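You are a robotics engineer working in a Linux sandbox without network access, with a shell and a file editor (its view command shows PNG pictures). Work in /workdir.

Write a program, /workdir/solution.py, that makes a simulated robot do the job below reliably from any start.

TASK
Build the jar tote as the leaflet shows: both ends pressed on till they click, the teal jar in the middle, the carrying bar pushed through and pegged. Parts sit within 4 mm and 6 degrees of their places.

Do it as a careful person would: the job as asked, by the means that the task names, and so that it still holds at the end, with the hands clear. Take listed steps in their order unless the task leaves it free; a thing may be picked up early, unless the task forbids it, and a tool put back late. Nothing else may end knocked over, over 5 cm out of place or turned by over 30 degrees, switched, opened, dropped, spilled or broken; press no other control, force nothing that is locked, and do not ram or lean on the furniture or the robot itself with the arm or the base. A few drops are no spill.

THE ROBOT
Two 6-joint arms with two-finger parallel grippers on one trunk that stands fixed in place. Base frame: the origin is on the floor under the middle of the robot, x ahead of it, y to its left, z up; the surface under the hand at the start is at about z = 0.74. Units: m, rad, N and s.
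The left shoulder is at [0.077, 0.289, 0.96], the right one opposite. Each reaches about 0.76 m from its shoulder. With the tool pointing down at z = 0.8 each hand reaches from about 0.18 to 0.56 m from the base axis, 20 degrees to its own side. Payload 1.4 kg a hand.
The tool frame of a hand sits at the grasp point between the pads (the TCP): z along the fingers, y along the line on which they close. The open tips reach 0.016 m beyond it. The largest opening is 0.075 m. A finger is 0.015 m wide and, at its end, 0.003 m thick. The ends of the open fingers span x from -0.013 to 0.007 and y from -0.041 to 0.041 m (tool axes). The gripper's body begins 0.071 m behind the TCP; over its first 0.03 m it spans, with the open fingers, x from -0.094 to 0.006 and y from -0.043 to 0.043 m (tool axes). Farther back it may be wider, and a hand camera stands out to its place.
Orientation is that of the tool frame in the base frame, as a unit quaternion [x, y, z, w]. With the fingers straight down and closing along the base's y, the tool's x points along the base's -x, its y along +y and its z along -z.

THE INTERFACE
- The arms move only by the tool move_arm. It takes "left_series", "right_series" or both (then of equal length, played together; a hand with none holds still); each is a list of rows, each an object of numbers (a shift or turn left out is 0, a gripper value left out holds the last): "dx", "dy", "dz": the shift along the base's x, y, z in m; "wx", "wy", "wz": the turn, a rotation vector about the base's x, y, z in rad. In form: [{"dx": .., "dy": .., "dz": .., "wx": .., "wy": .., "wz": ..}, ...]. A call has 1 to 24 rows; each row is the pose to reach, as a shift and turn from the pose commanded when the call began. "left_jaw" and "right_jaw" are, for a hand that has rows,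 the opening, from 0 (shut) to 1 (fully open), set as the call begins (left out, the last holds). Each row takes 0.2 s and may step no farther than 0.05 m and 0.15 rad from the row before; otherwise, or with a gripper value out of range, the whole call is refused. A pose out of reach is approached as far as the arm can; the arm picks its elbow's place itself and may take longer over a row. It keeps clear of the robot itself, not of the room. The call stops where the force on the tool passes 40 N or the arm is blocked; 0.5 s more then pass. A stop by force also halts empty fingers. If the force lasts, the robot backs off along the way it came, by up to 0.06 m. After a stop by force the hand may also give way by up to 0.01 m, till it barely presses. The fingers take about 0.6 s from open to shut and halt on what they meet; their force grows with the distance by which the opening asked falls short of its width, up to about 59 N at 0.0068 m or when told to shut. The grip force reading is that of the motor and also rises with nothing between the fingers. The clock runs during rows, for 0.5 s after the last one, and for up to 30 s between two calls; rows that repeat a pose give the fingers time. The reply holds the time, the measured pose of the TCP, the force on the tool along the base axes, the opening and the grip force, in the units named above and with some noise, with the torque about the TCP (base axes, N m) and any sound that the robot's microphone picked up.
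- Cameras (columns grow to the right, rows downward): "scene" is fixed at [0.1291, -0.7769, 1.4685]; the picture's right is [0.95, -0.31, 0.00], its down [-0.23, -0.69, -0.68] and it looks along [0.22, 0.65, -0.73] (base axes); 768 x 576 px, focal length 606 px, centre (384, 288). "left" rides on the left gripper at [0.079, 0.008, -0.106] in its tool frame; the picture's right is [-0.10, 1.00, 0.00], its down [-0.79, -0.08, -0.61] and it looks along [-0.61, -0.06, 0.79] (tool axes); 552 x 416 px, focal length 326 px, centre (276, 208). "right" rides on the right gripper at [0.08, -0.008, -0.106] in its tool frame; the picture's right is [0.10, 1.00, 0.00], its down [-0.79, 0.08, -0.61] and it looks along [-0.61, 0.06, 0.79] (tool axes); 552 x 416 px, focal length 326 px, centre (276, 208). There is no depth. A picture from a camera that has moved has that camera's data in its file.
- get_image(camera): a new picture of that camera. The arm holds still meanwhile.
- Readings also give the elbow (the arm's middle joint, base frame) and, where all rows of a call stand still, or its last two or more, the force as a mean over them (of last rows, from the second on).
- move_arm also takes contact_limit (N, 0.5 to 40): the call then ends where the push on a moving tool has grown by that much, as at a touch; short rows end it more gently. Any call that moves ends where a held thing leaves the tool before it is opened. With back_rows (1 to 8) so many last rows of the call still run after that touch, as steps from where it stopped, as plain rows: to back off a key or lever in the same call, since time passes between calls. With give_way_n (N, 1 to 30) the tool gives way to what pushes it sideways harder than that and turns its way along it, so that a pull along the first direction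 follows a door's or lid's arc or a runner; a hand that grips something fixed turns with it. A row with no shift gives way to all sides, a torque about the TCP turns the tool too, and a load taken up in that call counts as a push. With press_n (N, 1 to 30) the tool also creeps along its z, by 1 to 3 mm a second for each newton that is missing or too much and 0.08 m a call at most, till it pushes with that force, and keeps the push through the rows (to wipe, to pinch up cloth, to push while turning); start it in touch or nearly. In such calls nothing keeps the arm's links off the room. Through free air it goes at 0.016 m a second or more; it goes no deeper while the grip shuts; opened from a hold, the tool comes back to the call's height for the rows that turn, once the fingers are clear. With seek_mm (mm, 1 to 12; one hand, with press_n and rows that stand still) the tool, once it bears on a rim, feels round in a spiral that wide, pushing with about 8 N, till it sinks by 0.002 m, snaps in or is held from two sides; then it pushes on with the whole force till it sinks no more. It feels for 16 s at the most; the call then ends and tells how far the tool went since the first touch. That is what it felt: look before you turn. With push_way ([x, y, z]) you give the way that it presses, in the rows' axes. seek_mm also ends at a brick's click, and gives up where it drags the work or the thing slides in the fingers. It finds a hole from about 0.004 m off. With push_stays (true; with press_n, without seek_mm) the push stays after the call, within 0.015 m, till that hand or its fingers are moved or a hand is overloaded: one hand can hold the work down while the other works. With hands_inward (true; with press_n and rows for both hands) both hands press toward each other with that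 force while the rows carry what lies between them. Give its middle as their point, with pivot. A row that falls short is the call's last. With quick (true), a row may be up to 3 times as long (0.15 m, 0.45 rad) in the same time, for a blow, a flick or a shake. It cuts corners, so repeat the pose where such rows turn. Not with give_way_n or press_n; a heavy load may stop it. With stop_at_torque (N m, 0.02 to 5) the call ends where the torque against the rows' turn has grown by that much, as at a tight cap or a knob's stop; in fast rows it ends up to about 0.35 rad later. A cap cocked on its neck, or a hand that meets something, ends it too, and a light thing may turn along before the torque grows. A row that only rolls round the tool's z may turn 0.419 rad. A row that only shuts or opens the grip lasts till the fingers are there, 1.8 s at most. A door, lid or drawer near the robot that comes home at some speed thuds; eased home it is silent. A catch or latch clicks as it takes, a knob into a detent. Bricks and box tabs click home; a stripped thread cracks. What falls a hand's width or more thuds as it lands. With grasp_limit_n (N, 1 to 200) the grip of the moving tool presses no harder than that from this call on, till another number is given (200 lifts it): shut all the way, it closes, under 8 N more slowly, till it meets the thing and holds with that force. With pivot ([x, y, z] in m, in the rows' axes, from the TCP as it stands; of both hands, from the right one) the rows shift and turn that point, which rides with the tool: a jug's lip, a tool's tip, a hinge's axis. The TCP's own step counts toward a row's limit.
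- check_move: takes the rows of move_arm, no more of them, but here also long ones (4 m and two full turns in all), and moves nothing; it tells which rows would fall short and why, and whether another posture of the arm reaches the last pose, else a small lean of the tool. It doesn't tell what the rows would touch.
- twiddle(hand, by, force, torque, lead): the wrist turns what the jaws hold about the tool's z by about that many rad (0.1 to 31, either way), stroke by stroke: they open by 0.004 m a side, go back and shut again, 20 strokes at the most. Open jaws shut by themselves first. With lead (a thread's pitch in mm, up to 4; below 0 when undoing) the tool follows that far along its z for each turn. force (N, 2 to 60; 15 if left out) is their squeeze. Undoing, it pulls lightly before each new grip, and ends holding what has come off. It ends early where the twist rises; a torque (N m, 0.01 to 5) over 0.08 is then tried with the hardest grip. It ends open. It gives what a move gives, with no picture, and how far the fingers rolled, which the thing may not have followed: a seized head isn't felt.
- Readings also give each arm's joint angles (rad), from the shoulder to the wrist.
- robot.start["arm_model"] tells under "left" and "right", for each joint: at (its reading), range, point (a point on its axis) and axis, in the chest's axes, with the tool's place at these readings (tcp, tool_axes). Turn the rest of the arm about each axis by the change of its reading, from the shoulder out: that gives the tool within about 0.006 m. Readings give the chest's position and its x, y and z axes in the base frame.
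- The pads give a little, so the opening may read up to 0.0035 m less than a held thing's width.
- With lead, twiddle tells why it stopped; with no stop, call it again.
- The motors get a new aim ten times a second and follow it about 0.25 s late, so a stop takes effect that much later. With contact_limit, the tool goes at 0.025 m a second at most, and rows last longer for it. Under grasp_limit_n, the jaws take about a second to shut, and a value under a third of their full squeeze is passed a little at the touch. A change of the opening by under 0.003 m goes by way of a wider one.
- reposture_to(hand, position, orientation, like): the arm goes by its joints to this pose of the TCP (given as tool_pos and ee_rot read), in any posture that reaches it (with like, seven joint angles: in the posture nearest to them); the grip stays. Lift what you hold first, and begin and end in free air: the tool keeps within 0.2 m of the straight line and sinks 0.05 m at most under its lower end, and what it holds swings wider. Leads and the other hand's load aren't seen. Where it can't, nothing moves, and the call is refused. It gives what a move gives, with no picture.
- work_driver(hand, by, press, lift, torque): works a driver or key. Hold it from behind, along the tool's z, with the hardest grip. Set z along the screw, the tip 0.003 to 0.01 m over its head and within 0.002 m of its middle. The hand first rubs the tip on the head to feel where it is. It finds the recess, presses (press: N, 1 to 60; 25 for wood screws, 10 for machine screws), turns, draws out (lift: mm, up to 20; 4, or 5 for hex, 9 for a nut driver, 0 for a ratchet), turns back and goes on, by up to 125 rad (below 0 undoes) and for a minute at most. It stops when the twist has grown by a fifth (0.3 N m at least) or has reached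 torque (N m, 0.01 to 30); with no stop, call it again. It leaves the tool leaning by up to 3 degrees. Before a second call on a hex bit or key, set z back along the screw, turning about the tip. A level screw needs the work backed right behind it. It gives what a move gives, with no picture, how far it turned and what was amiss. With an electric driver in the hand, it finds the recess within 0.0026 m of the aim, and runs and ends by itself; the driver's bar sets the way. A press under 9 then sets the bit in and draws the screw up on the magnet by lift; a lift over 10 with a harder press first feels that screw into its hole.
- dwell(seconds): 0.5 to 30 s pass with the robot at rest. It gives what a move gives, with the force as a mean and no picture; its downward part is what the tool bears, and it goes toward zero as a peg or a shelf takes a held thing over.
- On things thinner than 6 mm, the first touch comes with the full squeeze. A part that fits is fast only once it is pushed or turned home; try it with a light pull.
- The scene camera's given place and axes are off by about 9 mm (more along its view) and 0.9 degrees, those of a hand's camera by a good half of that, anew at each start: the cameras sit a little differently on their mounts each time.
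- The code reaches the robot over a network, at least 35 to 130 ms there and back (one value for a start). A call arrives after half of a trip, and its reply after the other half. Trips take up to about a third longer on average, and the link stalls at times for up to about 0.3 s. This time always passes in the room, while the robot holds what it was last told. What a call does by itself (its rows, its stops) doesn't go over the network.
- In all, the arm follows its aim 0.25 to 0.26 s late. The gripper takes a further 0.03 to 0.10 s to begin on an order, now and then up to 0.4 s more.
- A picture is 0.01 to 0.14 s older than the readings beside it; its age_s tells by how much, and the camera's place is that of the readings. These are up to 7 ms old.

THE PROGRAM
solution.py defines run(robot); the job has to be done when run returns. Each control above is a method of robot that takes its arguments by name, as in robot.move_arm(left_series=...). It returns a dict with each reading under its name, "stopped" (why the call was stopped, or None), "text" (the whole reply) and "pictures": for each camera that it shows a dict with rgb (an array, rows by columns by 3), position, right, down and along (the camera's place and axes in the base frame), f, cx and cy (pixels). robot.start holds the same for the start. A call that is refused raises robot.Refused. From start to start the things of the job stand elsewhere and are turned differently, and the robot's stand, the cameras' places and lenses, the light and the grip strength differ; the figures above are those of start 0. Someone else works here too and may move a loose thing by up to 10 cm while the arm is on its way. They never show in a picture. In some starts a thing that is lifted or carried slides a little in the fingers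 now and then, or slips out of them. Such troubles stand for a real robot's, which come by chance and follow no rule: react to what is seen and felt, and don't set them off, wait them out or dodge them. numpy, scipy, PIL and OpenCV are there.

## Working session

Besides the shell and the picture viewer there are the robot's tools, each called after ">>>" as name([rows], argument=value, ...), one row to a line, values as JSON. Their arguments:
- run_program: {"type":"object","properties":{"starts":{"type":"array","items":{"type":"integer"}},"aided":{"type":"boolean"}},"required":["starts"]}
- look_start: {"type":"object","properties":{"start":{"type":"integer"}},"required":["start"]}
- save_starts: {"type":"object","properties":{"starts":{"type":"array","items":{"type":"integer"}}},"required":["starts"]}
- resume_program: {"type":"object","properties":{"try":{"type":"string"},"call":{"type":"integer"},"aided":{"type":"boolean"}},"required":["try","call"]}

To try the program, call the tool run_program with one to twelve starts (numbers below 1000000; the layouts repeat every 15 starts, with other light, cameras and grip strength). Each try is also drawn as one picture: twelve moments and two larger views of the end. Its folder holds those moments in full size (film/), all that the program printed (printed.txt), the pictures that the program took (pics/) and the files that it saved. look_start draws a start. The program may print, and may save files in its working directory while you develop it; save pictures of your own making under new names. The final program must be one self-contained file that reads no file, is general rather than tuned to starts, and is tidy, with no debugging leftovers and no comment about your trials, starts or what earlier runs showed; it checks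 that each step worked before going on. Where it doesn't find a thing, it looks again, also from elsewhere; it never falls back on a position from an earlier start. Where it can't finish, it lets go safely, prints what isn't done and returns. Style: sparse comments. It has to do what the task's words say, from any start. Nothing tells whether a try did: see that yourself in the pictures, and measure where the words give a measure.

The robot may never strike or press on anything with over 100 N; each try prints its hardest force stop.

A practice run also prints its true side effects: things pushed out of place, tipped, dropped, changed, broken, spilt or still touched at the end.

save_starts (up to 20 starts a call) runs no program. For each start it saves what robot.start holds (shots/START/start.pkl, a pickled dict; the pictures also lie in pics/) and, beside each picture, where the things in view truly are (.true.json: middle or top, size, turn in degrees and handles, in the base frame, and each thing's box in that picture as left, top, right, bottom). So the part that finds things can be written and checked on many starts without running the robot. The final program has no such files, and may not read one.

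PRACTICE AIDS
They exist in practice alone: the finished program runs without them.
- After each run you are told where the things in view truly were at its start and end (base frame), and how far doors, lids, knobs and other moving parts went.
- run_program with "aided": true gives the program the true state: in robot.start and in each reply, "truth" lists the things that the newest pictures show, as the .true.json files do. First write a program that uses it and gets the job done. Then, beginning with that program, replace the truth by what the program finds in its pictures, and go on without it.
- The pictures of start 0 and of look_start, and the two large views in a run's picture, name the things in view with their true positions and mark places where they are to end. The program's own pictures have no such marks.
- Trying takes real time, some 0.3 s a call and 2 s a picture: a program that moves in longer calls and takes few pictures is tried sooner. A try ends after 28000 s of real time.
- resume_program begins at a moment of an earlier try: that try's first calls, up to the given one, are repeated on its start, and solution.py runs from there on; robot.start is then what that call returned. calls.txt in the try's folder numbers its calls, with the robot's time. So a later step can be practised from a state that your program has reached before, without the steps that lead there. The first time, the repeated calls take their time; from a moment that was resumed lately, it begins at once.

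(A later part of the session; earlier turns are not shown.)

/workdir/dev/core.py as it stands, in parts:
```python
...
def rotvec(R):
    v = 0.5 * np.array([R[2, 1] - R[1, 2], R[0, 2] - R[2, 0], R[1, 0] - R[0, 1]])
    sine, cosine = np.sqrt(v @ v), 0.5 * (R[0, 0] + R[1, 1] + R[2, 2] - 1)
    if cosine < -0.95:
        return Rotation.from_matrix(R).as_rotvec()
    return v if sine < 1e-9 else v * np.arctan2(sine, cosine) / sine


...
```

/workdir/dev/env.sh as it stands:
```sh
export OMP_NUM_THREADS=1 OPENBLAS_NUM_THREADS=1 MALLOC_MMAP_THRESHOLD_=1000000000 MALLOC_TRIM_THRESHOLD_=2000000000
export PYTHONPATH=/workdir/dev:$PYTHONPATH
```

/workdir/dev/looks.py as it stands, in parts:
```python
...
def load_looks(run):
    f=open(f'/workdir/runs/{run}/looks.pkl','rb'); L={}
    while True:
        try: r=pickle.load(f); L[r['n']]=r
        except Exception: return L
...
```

View /workdir/dev/m1.png

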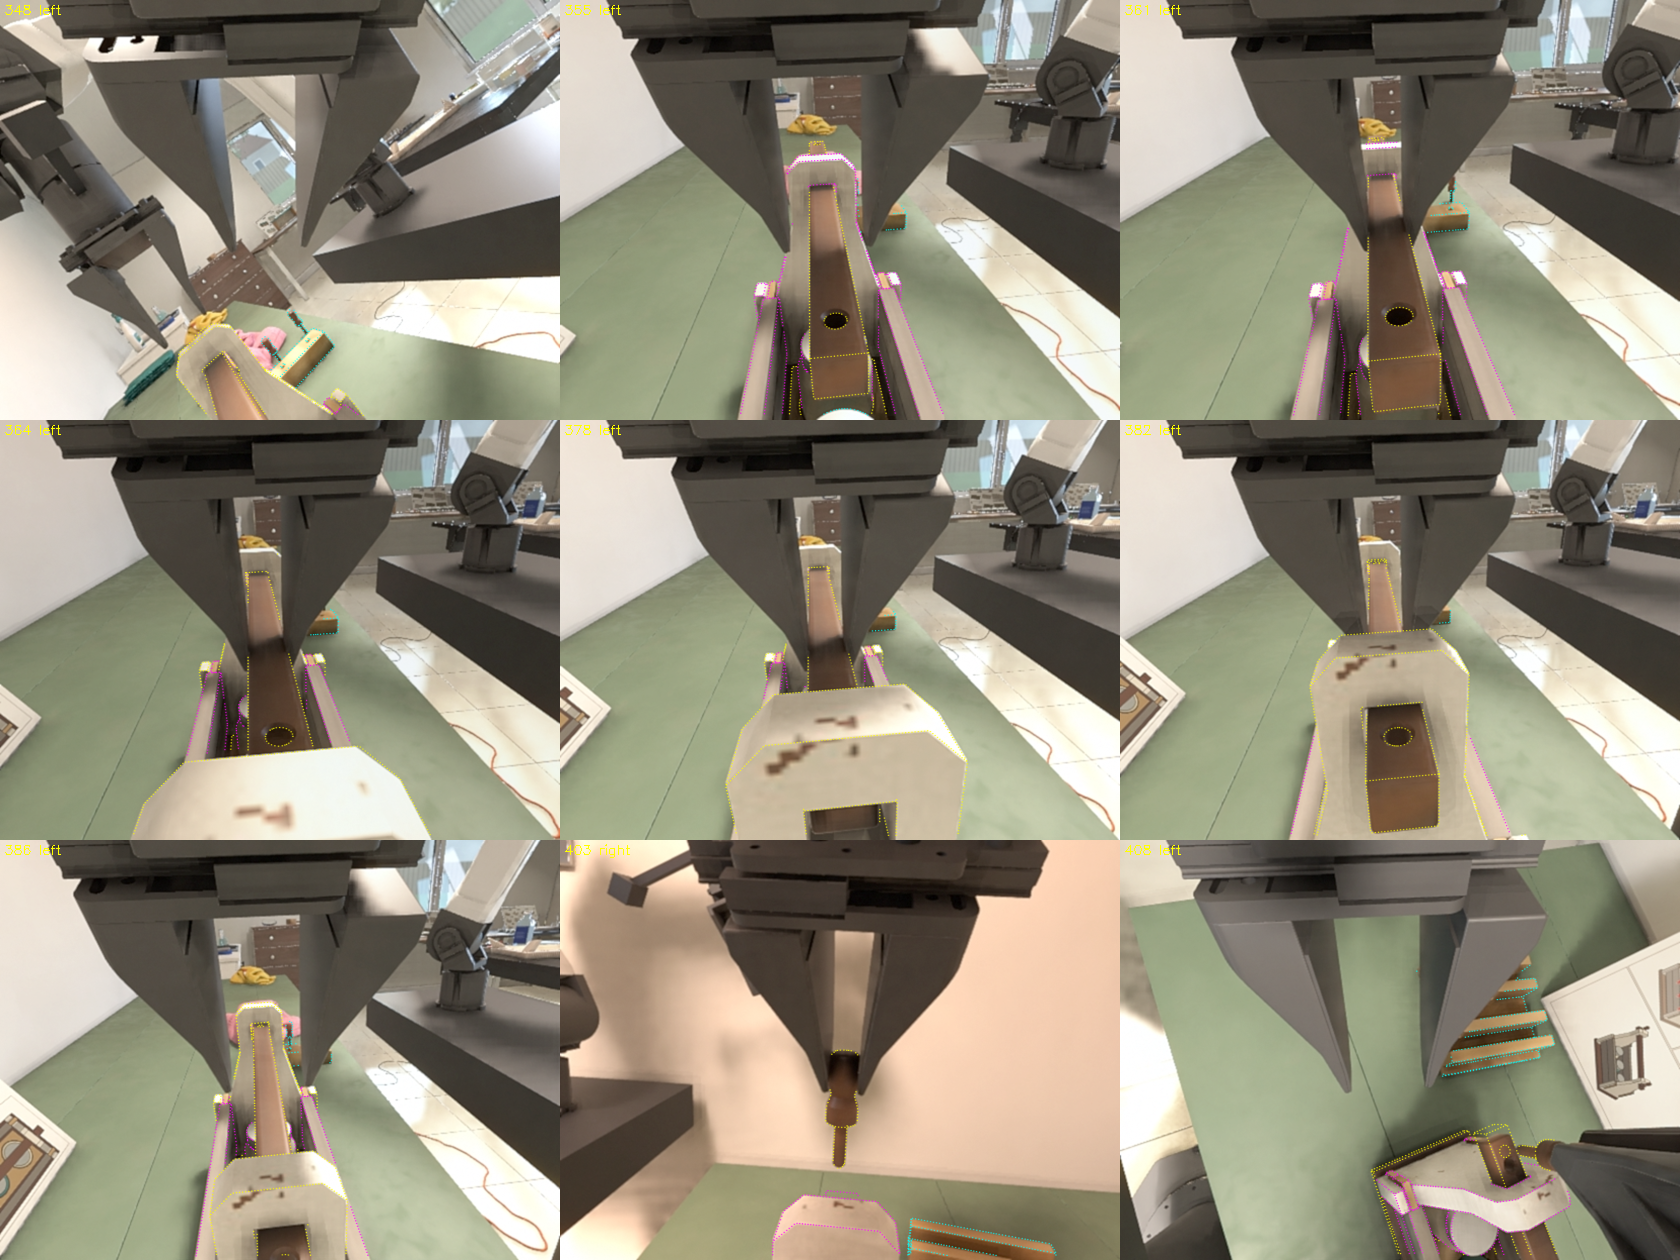

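```bash
cd /workdir; . dev/env.sh; cd dev; cat > t16.py <<'E'
from looks import *
L=load_looks('022_start0')
for n,r in L.items():
    if n<340: continue
    fl=[t for t in r['things'] if t[0]=='floor'][0]; bar=[t for t in r['things'] if t[0]=='bar'][0]
    ends=[(inv(fl[2])@t[2]) for t in r['things'] if t[0]=='end']
    T=inv(fl[2])@bar[2]
    tr={d['name']:d for d in (r['truth'] or [])}
    s=''
    b=[d for k,d in tr.items() if 'bar' in k]; f=[d for k,d in tr.items() if 'floor' in k]
    if b: s+=' bar '+str(np.round(np.array(b[0]['centre'])*1e3,1))
    if f: s+=' floor '+str(np.round(np.array(f[0]['centre'])*1e3,1))
    print(n,r['cam'],bar[3],(T[:3,3]/MM).round(1),(rotvec(T[:3,:3])/DEG).round(1),[round(e[0,2]*146,1) for e in ends],'floor',((r['eye']@fl[2])[:3,3]/MM).round(1),s)
E
python t16.py
```

```text
341 left + [-200.6    0.8  158.6] [-0.   0.   0.2] [np.float64(0.0), np.float64(-0.1)] floor [384.1 -24.8 740.2]  bar [ 379. -223.  899.] floor [383. -23. 751.]
343 left + [-114.7   -0.6  158.1] [ 0.1 -0.3 -0.1] [np.float64(3.2), np.float64(-0.1)] floor [384.9 -25.  740.2]  bar [ 383. -137.  898.] floor [383. -23. 751.]
347 right + [-114.9   -0.7  158.4] [ 0.4 -0.4 -0. ] [np.float64(-0.7), np.float64(-0.1)] floor [385.  -24.3 740.2]  bar [ 382. -138.  898.] floor [383. -23. 751.]
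348 left + [-115.    -0.6  157.2] [0.6 0.1 0.1] [np.float64(-0.6), np.float64(-0.1)] floor [384.5 -24.4 740.2]  bar [ 382. -138.  898.] floor [383. -23. 751.]
353 left + [-116.1   -0.7  157.3] [ -0.3  -0.6 179.9] [np.float64(-0.6), np.float64(-0.1)] floor [383.9 -24.  740.2]  bar [ 382. -138.  898.] floor [383. -23. 751.]
355 left + [-116.2   -0.8  157.4] [ -0.4  -0.4 179.8] [np.float64(-0.7), np.float64(-0.1)] floor [383.4 -23.5 740.2]  bar [ 382. -138.  898.] floor [383. -23. 751.]
361 left + [-116.2   -0.3  156.6] [ -0.8   0.2 179.9] [np.float64(-0.7), np.float64(-0.1)] floor [383.2 -23.5 740.2]  bar [ 382. -138.  898.] floor [383. -23. 751.]
362 left + [-116.5   -0.5  157.7] [-0.1  0.1 -0.1] [np.float64(-0.7), np.float64(-0.1)] floor [383.1 -23.4 740.2]  bar [ 382. -138.  898.] floor [383. -23. 751.]
364 left + [-52.4   1.3 157.5] [ 0.1 -0.1  0.3] [np.float64(-0.8), np.float64(-1.0)] floor [383.3 -23.3 740.2]  bar [381. -73. 898.] floor [383. -23. 751.]
378 left + [-33.9  -0.8 157.6] [ 0.1 -0.   0.1] [np.float64(-1.8), np.float64(-1.4)] floor [383.  -23.6 740.2]  bar [383. -55. 898.] floor [383. -23. 751.]
382 left + [  1.2   0.2 155.5] [-0.1 -1.4  0. ] [np.float64(-3.7), np.float64(-1.1)] floor [382.  -23.8 740.2]  bar [382. -21. 898.] floor [383. -23. 751.]
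386 left + [  1.2   0.3 154.3] [-0.2 -2.4 -0.2] [np.float64(-0.6), np.float64(-2.1)] floor [383.  -22.1 740.2]  bar [383. -21. 898.] floor [383. -23. 751.]
391 right   [  6.3   0.3 155.2] [-0.2 -0.6 -0.2] [np.float64(-1.4), np.float64(-1.8)] floor [383.  -22.8 740.2]  bar [383. -21. 898.] floor [383. -23. 751.]
393 right   [  6.3   0.3 155.2] [-0.2 -0.6 -0.2] [np.float64(-1.4), np.float64(-1.8)] floor [383.  -22.7 740.2]  bar [383. -21. 898.] floor [383. -23. 751.]
400 right   [  6.3   0.3 155.2] [-0.2 -0.6 -0.2] [np.float64(-1.4), np.float64(-1.8)] floor [383.  -22.7 740.2]  bar [383. -21. 898.] floor [383. -23. 751.]
403 right ? [  6.3   0.2 155.3] [-0.2 -0.6 -0.2] [np.float64(-1.4), np.float64(-1.5)] floor [382.6 -23.7 740.2]  bar [383. -21. 898.] floor [383. -23. 751.]
405 right ? [  6.4   0.2 155.3] [-0.2 -0.6 -0.2] [np.float64(-1.4), np.float64(-1.4)] floor [382.6 -24.1 740.2]  bar [383. -21. 898.] floor [383. -23. 751.]
408 left + [  6.4   0.2 155.3] [-0.4 -0.6 -0.2] [np.float64(-1.4), np.float64(-1.3)] floor [382.6 -24.3 740.2]  bar [383. -21. 898.] floor [383. -23. 751.]
414 left + [  6.2   0.1 155.4] [-0.6 -0.6 -0.2] [np.float64(-1.5), np.float64(-1.2)] floor [382.6 -24.6 740.2]  bar [383. -21. 898.] floor [383. -23. 751.]
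417 left + [  6.1   0.1 155.5] [-0.5 -0.7 -0.2] [np.float64(-1.5), np.float64(-1.2)] floor [382.6 -24.7 740.2]  bar [383. -21. 898.] floor [383. -23. 751.]
419 left + [  5.4  -0.1 155.5] [-0.4 -0.7 -0.3] [np.float64(-1.5), np.float64(-1.2)] floor [382.7 -24.6 740.2]  bar [382. -21. 899.] floor [383. -23. 751.]
421 right + [  5.4   0.  155.7] [-0.3 -0.7 -0.2] [np.float64(-1.5), np.float64(-1.2)] floor [383.4 -25.1 740.2]  bar [383. -21. 898.] floor [383. -23. 751.]
422 left + [  4.6  -0.1 155.6] [-0.9 -0.7 -0.2] [np.float64(-1.5), np.float64(-1.2)] floor [383.  -24.8 740.2]  bar [383. -21. 898.] floor [383. -23. 751.]
425 left + [  4.4  -0.1 155.5] [-0.6 -0.6 -0.2] [np.float64(-1.5), np.float64(-1.2)] floor [382.9 -24.7 740.2]  bar [383. -21. 898.] floor [383. -23. 751.]
429 left + [  4.3  -0.1 155.5] [-0.7 -0.6 -0.2] [np.float64(-1.5), np.float64(-1.2)] floor [382.9 -24.7 740.2]  bar [383. -21. 898.] floor [383. -23. 751.]
431 left + [  4.8  -0.2 155.4] [-0.8 -0.5 -0.2] [np.float64(-1.5), np.float64(-1.2)] floor [383.  -24.6 740.2]  bar [383. -20. 899.] floor [383. -23. 751.]
433 right ? [  4.8  -0.2 155.4] [-0.8 -0.5 -0.2] [np.float64(-1.5), np.float64(-1.2)] floor [382.6 -24.7 740.2]  bar [383. -20. 898.] floor [383. -23. 751.]
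434 left + [  4.7  -0.6 155.4] [-1.  -0.5 -0.3] [np.float64(-1.5), np.float64(-1.2)] floor [382.5 -24.6 740.2]  bar [383. -20. 898.] floor [383. -23. 751.]
436 left + [  4.6  -0.8 155.3] [-0.9 -0.5 -0.3] [np.float64(-1.5), np.float64(-1.2)] floor [382.5 -24.6 740.2]  bar [383. -20. 898.] floor [383. -23. 751.]
438 left + [  3.8  -1.  155.3] [-0.5 -0.5 -0.3] [np.float64(-1.5), np.float64(-1.2)] floor [382.6 -24.5 740.2]  bar [383. -19. 899.] floor [383. -23. 751.]
440 right ? [  3.8  -1.  155.3] [-0.5 -0.5 -0.3] [np.float64(-1.5), np.float64(-1.1)] floor [382.7 -24.7 740.2]  bar [383. -19. 898.] floor [383. -23. 751.]
441 left + [  2.4  -1.3 155.3] [ 0.  -0.4 -0.4] [np.float64(-1.5), np.float64(-1.2)] floor [382.8 -24.6 740.2]  bar [383. -19. 898.] floor [383. -23. 751.]
446 left + [  2.1  -0.  155.9] [-0.1 -0.6 -0.3] [np.float64(-1.5), np.float64(-1.2)] floor [382.1 -24.2 740.2]  bar [383. -19. 898.] floor [383. -23. 751.]
450 left + [  2.   -0.1 155.9] [-0.  -0.7 -0.3] [np.float64(-1.5), np.float64(-1.2)] floor [381.8 -24.2 740.2]  bar [383. -19. 898.] floor [383. -23. 751.]
453 left + [  1.9  -0.2 155.9] [-0.1 -0.7 -0.3] [np.float64(-1.5), np.float64(-1.2)] floor [381.7 -24.1 740.2]  bar [383. -19. 898.] floor [383. -23. 751.]
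455 left + [  2.4  -0.1 155.9] [-0.1 -0.7 -0.4] [np.float64(-1.5), np.float64(-1.2)] floor [381.7 -23.8 740.2]  bar [383. -19. 899.] floor [383. -23. 751.]
457 left + [  4.4  -0.4 155.8] [-0.2 -0.7 -0.5] [np.float64(-1.5), np.float64(-1.3)] floor [381.8 -23.5 740.2]  bar [383. -17. 898.] floor [383. -23. 751.]
459 right + [  4.4  -0.3 155.7] [-0.2 -0.7 -0.5] [np.float64(-1.5), np.float64(-1.3)] floor [382.2 -23.9 740.2]  bar [383. -16. 898.] floor [383. -23. 751.]
460 left + [  4.3  -0.3 155.8] [-0.7 -0.8 -0.4] [np.float64(-1.5), np.float64(-1.3)] floor [381.6 -23.8 740.2]  bar [383. -16. 898.] floor [383. -23. 751.]
462 left + [  4.3  -0.2 155.8] [-0.9 -0.9 -0.5] [np.float64(-1.5), np.float64(-1.3)] floor [381.5 -23.8 740.2]  bar [383. -16. 898.] floor [383. -23. 751.]
464 left + [  5.1  -0.2 155.8] [-0.4 -0.9 -0.6] [np.float64(-1.5), np.float64(-1.3)] floor [381.6 -23.5 740.2]  bar [383. -16. 899.] floor [383. -23. 751.]
466 left + [  5.7   0.4 155.7] [ 0.1 -0.9 -0.4] [np.float64(-1.5), np.float64(-1.3)] floor [381.6 -23.6 740.2]  bar [382. -15. 898.] floor [383. -23. 751.]
470 right ? [  6.4   0.5 155.7] [-0.  -0.9 -0.4] [np.float64(-1.5), np.float64(-1.3)] floor [382.8 -24.2 740.2]  bar [383. -15. 898.] floor [383. -23. 751.]
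471 left + [  5.7   0.4 155.7] [ 0.  -0.9 -0.3] [np.float64(-1.5), np.float64(-1.2)] floor [381.7 -23.7 740.2]  bar [383. -15. 898.] floor [383. -23. 751.]
```

```bash
cd /workdir/dev; cat feas.py; cat sub.py build.py env.sh; ls cache | head -30; cat refit.py; free -m
```

```text
from t2 import *
def setup(st):
    import os
    R=Replay(runs(st)); w=World(R); T=alltruth(st); c=f'/workdir/dev/cache/bounds{st}.json'
    if not os.path.exists(c):
        os.makedirs('/workdir/dev/cache',exist_ok=True); sc=Scout(w); log=R.log; pics=[i for i,l in enumerate(log) if l[0]=='get_image']
        for arm in w.arms: w.see_fingers(arm,View(R.start['pictures'][arm.hand],arm.camera.table))
        for k in (2,3,1,0,6,5,4,10,9,8,13,12,11):
            i=pics[k]
            for arm in w.arms:
                h=arm.hand; r=([R.start]+[l[2] for l in log[:i] if l[0]=='move_arm' and h+'_series' in l[1]])[-1]
                arm.opening=r[h+'_grip_width']; arm.note(pose(r[h+'_tool_pos'],Rotation.from_quat(r[h+'_ee_rot']).as_matrix()))
            R.i=i; sc.scan({'scene':w.scene,'left':w.arms[0].camera,'right':w.arms[1].camera}[log[i][1]['camera']])
        sc.bounds(); json.dump([w.wall,w.leaflet,[(t.kind,t.pose().tolist()) for t in w.things]],open(c,'w')); w=World(R)
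    w.wall,w.leaflet,things=json.load(open(c))
    for k,P in things: w.add(k,np.array(P),doubt((1,1,.2),(0,0,.6)))
    for arm in w.arms: arm.read=arm.rest.copy(); arm.now=None; arm.opening=.02
    return w
def desc(g): 
    return 'p%s w%.0f lean%.0f tip%.0f'%(np.round(carry(g.hold,PAD)/MM).astype(int).tolist(),g.width/MM,np.degrees(np.arccos(-g.hold[2,2]))*np.sign(g.hold[2,0]+1e-9),norm(gap(g.hold,g.take)[3:])/DEG)
if __name__=='__main__':
  for st in map(int,sys.argv[1:]):
    w=setup(st); f=w.all('floor')[0]; t0=time.process_time(); print('start',st)
    if f.place[1,0]<0: f.place=f.place@flat(0,0,0,np.pi)
    S=lambda n,k,p,m,h:Site(n,k,[(f,p)],m,h,[])
    groups=[[S('endR','end',(-115,0,11),12,30)],[S('endL','end',(115,0,11),12,30)],[S('sl','slat',(0,43,21),61,75)],[S('sl','slat',(0,-43,21),61,75)],[S('su','slat',(0,43,49),33,47)],[S('su','slat',(0,-43,49),33,47)],
      [S('jL','jar',(68,0,11),7,75)],[S('jM','teal jar',(0,0,11),7,75)],[S('jR','jar',(-68,0,11),7,75)],None,[S('pL','peg',(133.5,0,143),22,35)],[S('pR','peg',(-133.5,0,143),22,35)]]
    for g in groups:
        if g is None:
            w.all('bar')[0].place=f.pose()@pose((0,0,.1565)); continue
        site=g[0]; best=[]; G_=GRASPS[site.kind]; own=np.array([g.cost for g in G_])
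        for arm in w.arms:
            put=leaving(w,arm,site,G_).min(1)
            for th in w.all(site.kind):
                if th.site: continue
                take=taking(w,arm,th,G_).min(1)
                c=own+put+take; i=c.argmin(); best.append((c[i],arm.hand,th,G_[i],take[i],put[i],(take+own).min(),(put+own).min()))
        b=min(best,key=lambda b:b[0]); th=b[2]
        print('  %-4s %5.1f %-5s %s take %.1f put %.1f'%(site.name,b[0],b[1],desc(b[3]),b[4],b[5]),th.middle()[:2], '' if b[0]<8 else [(x[1],'%.1f %.1f'%x[6:8]) for x in best])
        th.site=site; th.place=site.pose()
    print('  cpu %.1f'%(time.process_time()-t0))
def sub(f,a,b):
    f=f if f.startswith('/') else '/workdir/src/'+f
    s=open(f).read(); assert s.count(a)==1,(f,s.count(a),a); open(f,'w').write(s.replace(a,b))
def between(f,a,b,new):
    f=f if f.startswith('/') else '/workdir/src/'+f
    s=open(f).read(); assert s.count(a)==1,(f,s.count(a),a); i=s.index(a); j=s.index(b,i+1) if b else len(s); open(f,'w').write(s[:i]+new+s[j:])
import glob,sys
def text(upto='z'):
    return "\n".join(open(f).read().rstrip('\n')+"\n\n" for f in sorted(glob.glob('/workdir/src/*.py')) if f.split('/')[-1][0]<=upto).replace('\n\n\n\n','\n\n\n').rstrip('\n')+'\n'
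if __name__=='__main__':
    t=text()
    open('/workdir/dev/core.py','w').write(t)
    for f in sys.argv[1:]: t+='\n\n'+open(f).read()
    open('/workdir/solution.py','w').write(t)
    print(t.count('\n'),'lines')
export OMP_NUM_THREADS=1 OPENBLAS_NUM_THREADS=1 MALLOC_MMAP_THRESHOLD_=1000000000 MALLOC_TRIM_THRESHOLD_=2000000000
export PYTHONPATH=/workdir/dev:$PYTHONPATH
bounds0.json
bounds1.json
bounds10.json
bounds11.json
bounds12.json
bounds13.json
bounds14.json
bounds2.json
bounds3.json
bounds4.json
bounds5.json
bounds6.json
bounds7.json
bounds8.json
bounds9.json
"refit.py prefix-list run:maxcall ... : shape parameters from logged looks, poses free"
from looks import *
import core
KINDS={'f':'floor','i':'floor','w':'floor','p':'floor','e':'end','s':'slat','b':'bar','j':'jar','g':'peg','st':'stand','pb':'block'}
names=[k for k in G if k.split('_')[0] in sys.argv[1].split(',') and k not in ('w_x','p_x')]
g=dict(G); data=[]
for a in sys.argv[2:]:
    run,mx=a.split(':'); last=None
    for n,r in load_looks(run).items():
        if n>int(mx) or r['cam']=='scene': continue
        for i,t in enumerate(r['things']):
            k=t[0].replace('teal ','')
            if t[3]=='+' and any(KINDS[m.split('_')[0]]==k for m in names) and norm(carry(t[2],SHAPES[k].middle))<.3:
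                if any(d[1][0]==t[0] and d[0]['cam']==r['cam'] and norm(gap(d[1][2],t[2])[:3])<.004 for d in data[-30:]): continue
                data.append((r,t,i,[t[2]]))
print(len(data))
def edges_only(g):
    done=Shape.done; Shape.done=lambda s,*a:s
    try: return make_shapes(g)
    finally: Shape.done=done
for it in range(3):
    S=make_shapes(g); E0=edges_only(g); dE={}
    for m in names:
        E1=edges_only(dict(g,**{m:g[m]+.01}))
        for k in E0: dE.setdefault(k,[]).append((np.array(E1[k].edges)-np.array(E0[k].edges))/.01)
    A=np.zeros((len(names)+1,)*2); b=np.zeros(len(names)+1); last=None
    for r,t,i,P in data:
        if r is not last: v=View(pic(r),TABLE0); last=r
        sh=S[t[0]]; bl=blockers(r,i); fr=adjoint(P[0]@pose(sh.middle)); sp=(fr*doubt(1,.7)**2)@fr.T
        f=v.align(sh,P[0],t[2],sp,bl); P[0]=f.pose
        if f.support<.6 or f.count<60: continue
        x=ba_terms(v,sh,f.pose,bl,dE[t[0]])
        if x is None: continue
        Sl,D,miss,W,o=x; D=np.c_[D,o.rim]; J=np.c_[Sl,D]; H=J.T*W@J; h=J.T@(W*miss); H[:6,:6]+=np.linalg.inv(sp)
        K=np.linalg.solve(H[:6,:6],H[:6,6:]); A+=H[6:,6:]-H[6:,:6]@K; b+=h[6:]-K.T@h[:6]
    C=np.linalg.inv(A+np.eye(len(A))/1.**2); d=C@b
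    for m,x in zip(names,d): g[m]+=x
    print(' '.join('%s=%.2f(%.2f)'%(m,g[m],s) for m,s in zip(names,np.sqrt(np.diag(C)))),'bias %.2f'%d[-1])
               total        used        free      shared  buff/cache   available
Mem:            3991         362        3543          13         306        3629
Swap:              0           0           0
```

```bash
cd /workdir/dev; . ./env.sh; python refit.py g 022_start0:480; python refit.py b 022_start0:480; cat G.json | head -c 300; cat setg.py; sed -n 1,25p t2.py; python looks.py 022_start0 560 429:.55,.83,.1 470:.5,.75,.12 400:.5,.6,.15
```

```text
18
g_r=3.04(0.04) g_z=21.66(0.11) g_z2=28.44(0.23) g_z3=33.95(0.16) g_z4=39.49(0.40) g_w=5.31(0.04) g_c=2.35(0.19) g_cz=2.50(0.17) g_t=1.01(0.12) g_tz=1.41(0.19) bias -0.47
g_r=3.04(0.04) g_z=21.67(0.11) g_z2=29.50(0.24) g_z3=33.95(0.17) g_z4=39.27(0.41) g_w=5.29(0.04) g_c=1.75(0.23) g_cz=2.32(0.23) g_t=0.91(0.16) g_tz=1.08(0.16) bias -0.30
g_r=3.03(0.04) g_z=21.76(0.10) g_z2=29.87(0.19) g_z3=33.99(0.15) g_z4=39.26(0.39) g_w=5.24(0.05) g_c=1.49(0.12) g_cz=2.13(0.26) g_t=0.91(0.19) g_tz=1.10(0.14) bias -0.21
14
b_b=0.71(0.34) b_h=7.84(0.09) b_l=147.10(0.40) b_x=133.21(0.41) b_r=3.45(0.05) b_z=7.74(0.14) bias 0.03
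b_b=0.79(0.33) b_h=7.85(0.09) b_l=147.12(0.40) b_x=132.96(0.41) b_r=3.45(0.05) b_z=7.74(0.14) bias 0.02
b_b=1.03(0.30) b_h=7.88(0.09) b_l=147.22(0.39) b_x=132.79(0.41) b_r=3.46(0.05) b_z=7.70(0.13) bias -0.01
{"f_t": 10.978413850044658, "i_x": 101.49702103680374, "i_y": 33.27947375353287, "i_z": 17.460628776771138, "w_r": 26.2496494387736, "w_x": 68.2235678408959, "p_x": 115.39118340280123, "p_y": 20.106029623532915, "p_r": 2.780574514000107, "p_z": 22.249404864635626, "e_w": 39.58053842771461, "e_sz": 6import re,sys
s=open('/workdir/src/c_shapes.py').read()
for a in sys.argv[1:]:
    k,v=a.split('='); s,n=re.subn(r'\b%s=[-\d.]+'%k,a,s); assert n==1,k
open('/workdir/src/c_shapes.py','w').write(s)
# aided replay: statistics of sightings of true things
from dv import *
from rec import *
import glob,time,sys
def runs(st): return sorted(glob.glob(f'/workdir/runs/01[123]_start{st}/rec.pkl'))[0]
def replay_views(st,w=None):
    R=Replay(runs(st)); w=World(R)
    for arm in w.arms: w.see_fingers(arm,View(R.start['pictures'][arm.hand],arm.camera.table))
    yield w,None,None
    for n,a,r in R.log[1:]:
        if n=='move_arm':
            arm=w.arms['left_series' not in a]; h=arm.hand; arm.opening=r[h+'_grip_width']
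            arm.note(pose(r[h+'_tool_pos'],Rotation.from_quat(r[h+'_ee_rot']).as_matrix()))
        elif n=='get_image':
            cam={'scene':w.scene,'left':w.arms[0].camera,'right':w.arms[1].camera}[a['camera']]
            yield w,cam,w.picture(cam)
def alltruth(st):
    out={}
    for t in truth(st)+[t for n,a,r in load(runs(st)) for t in (r.get('truth') or [])]: out[t['name'],tuple(t['centre'])]=t
    return list(out.values())
if __name__=='__main__':
  for st in map(int,sys.argv[1:]):
    ims=[]
    for i,(w,cam,v) in enumerate(replay_views(st)):
        if cam is None:
```

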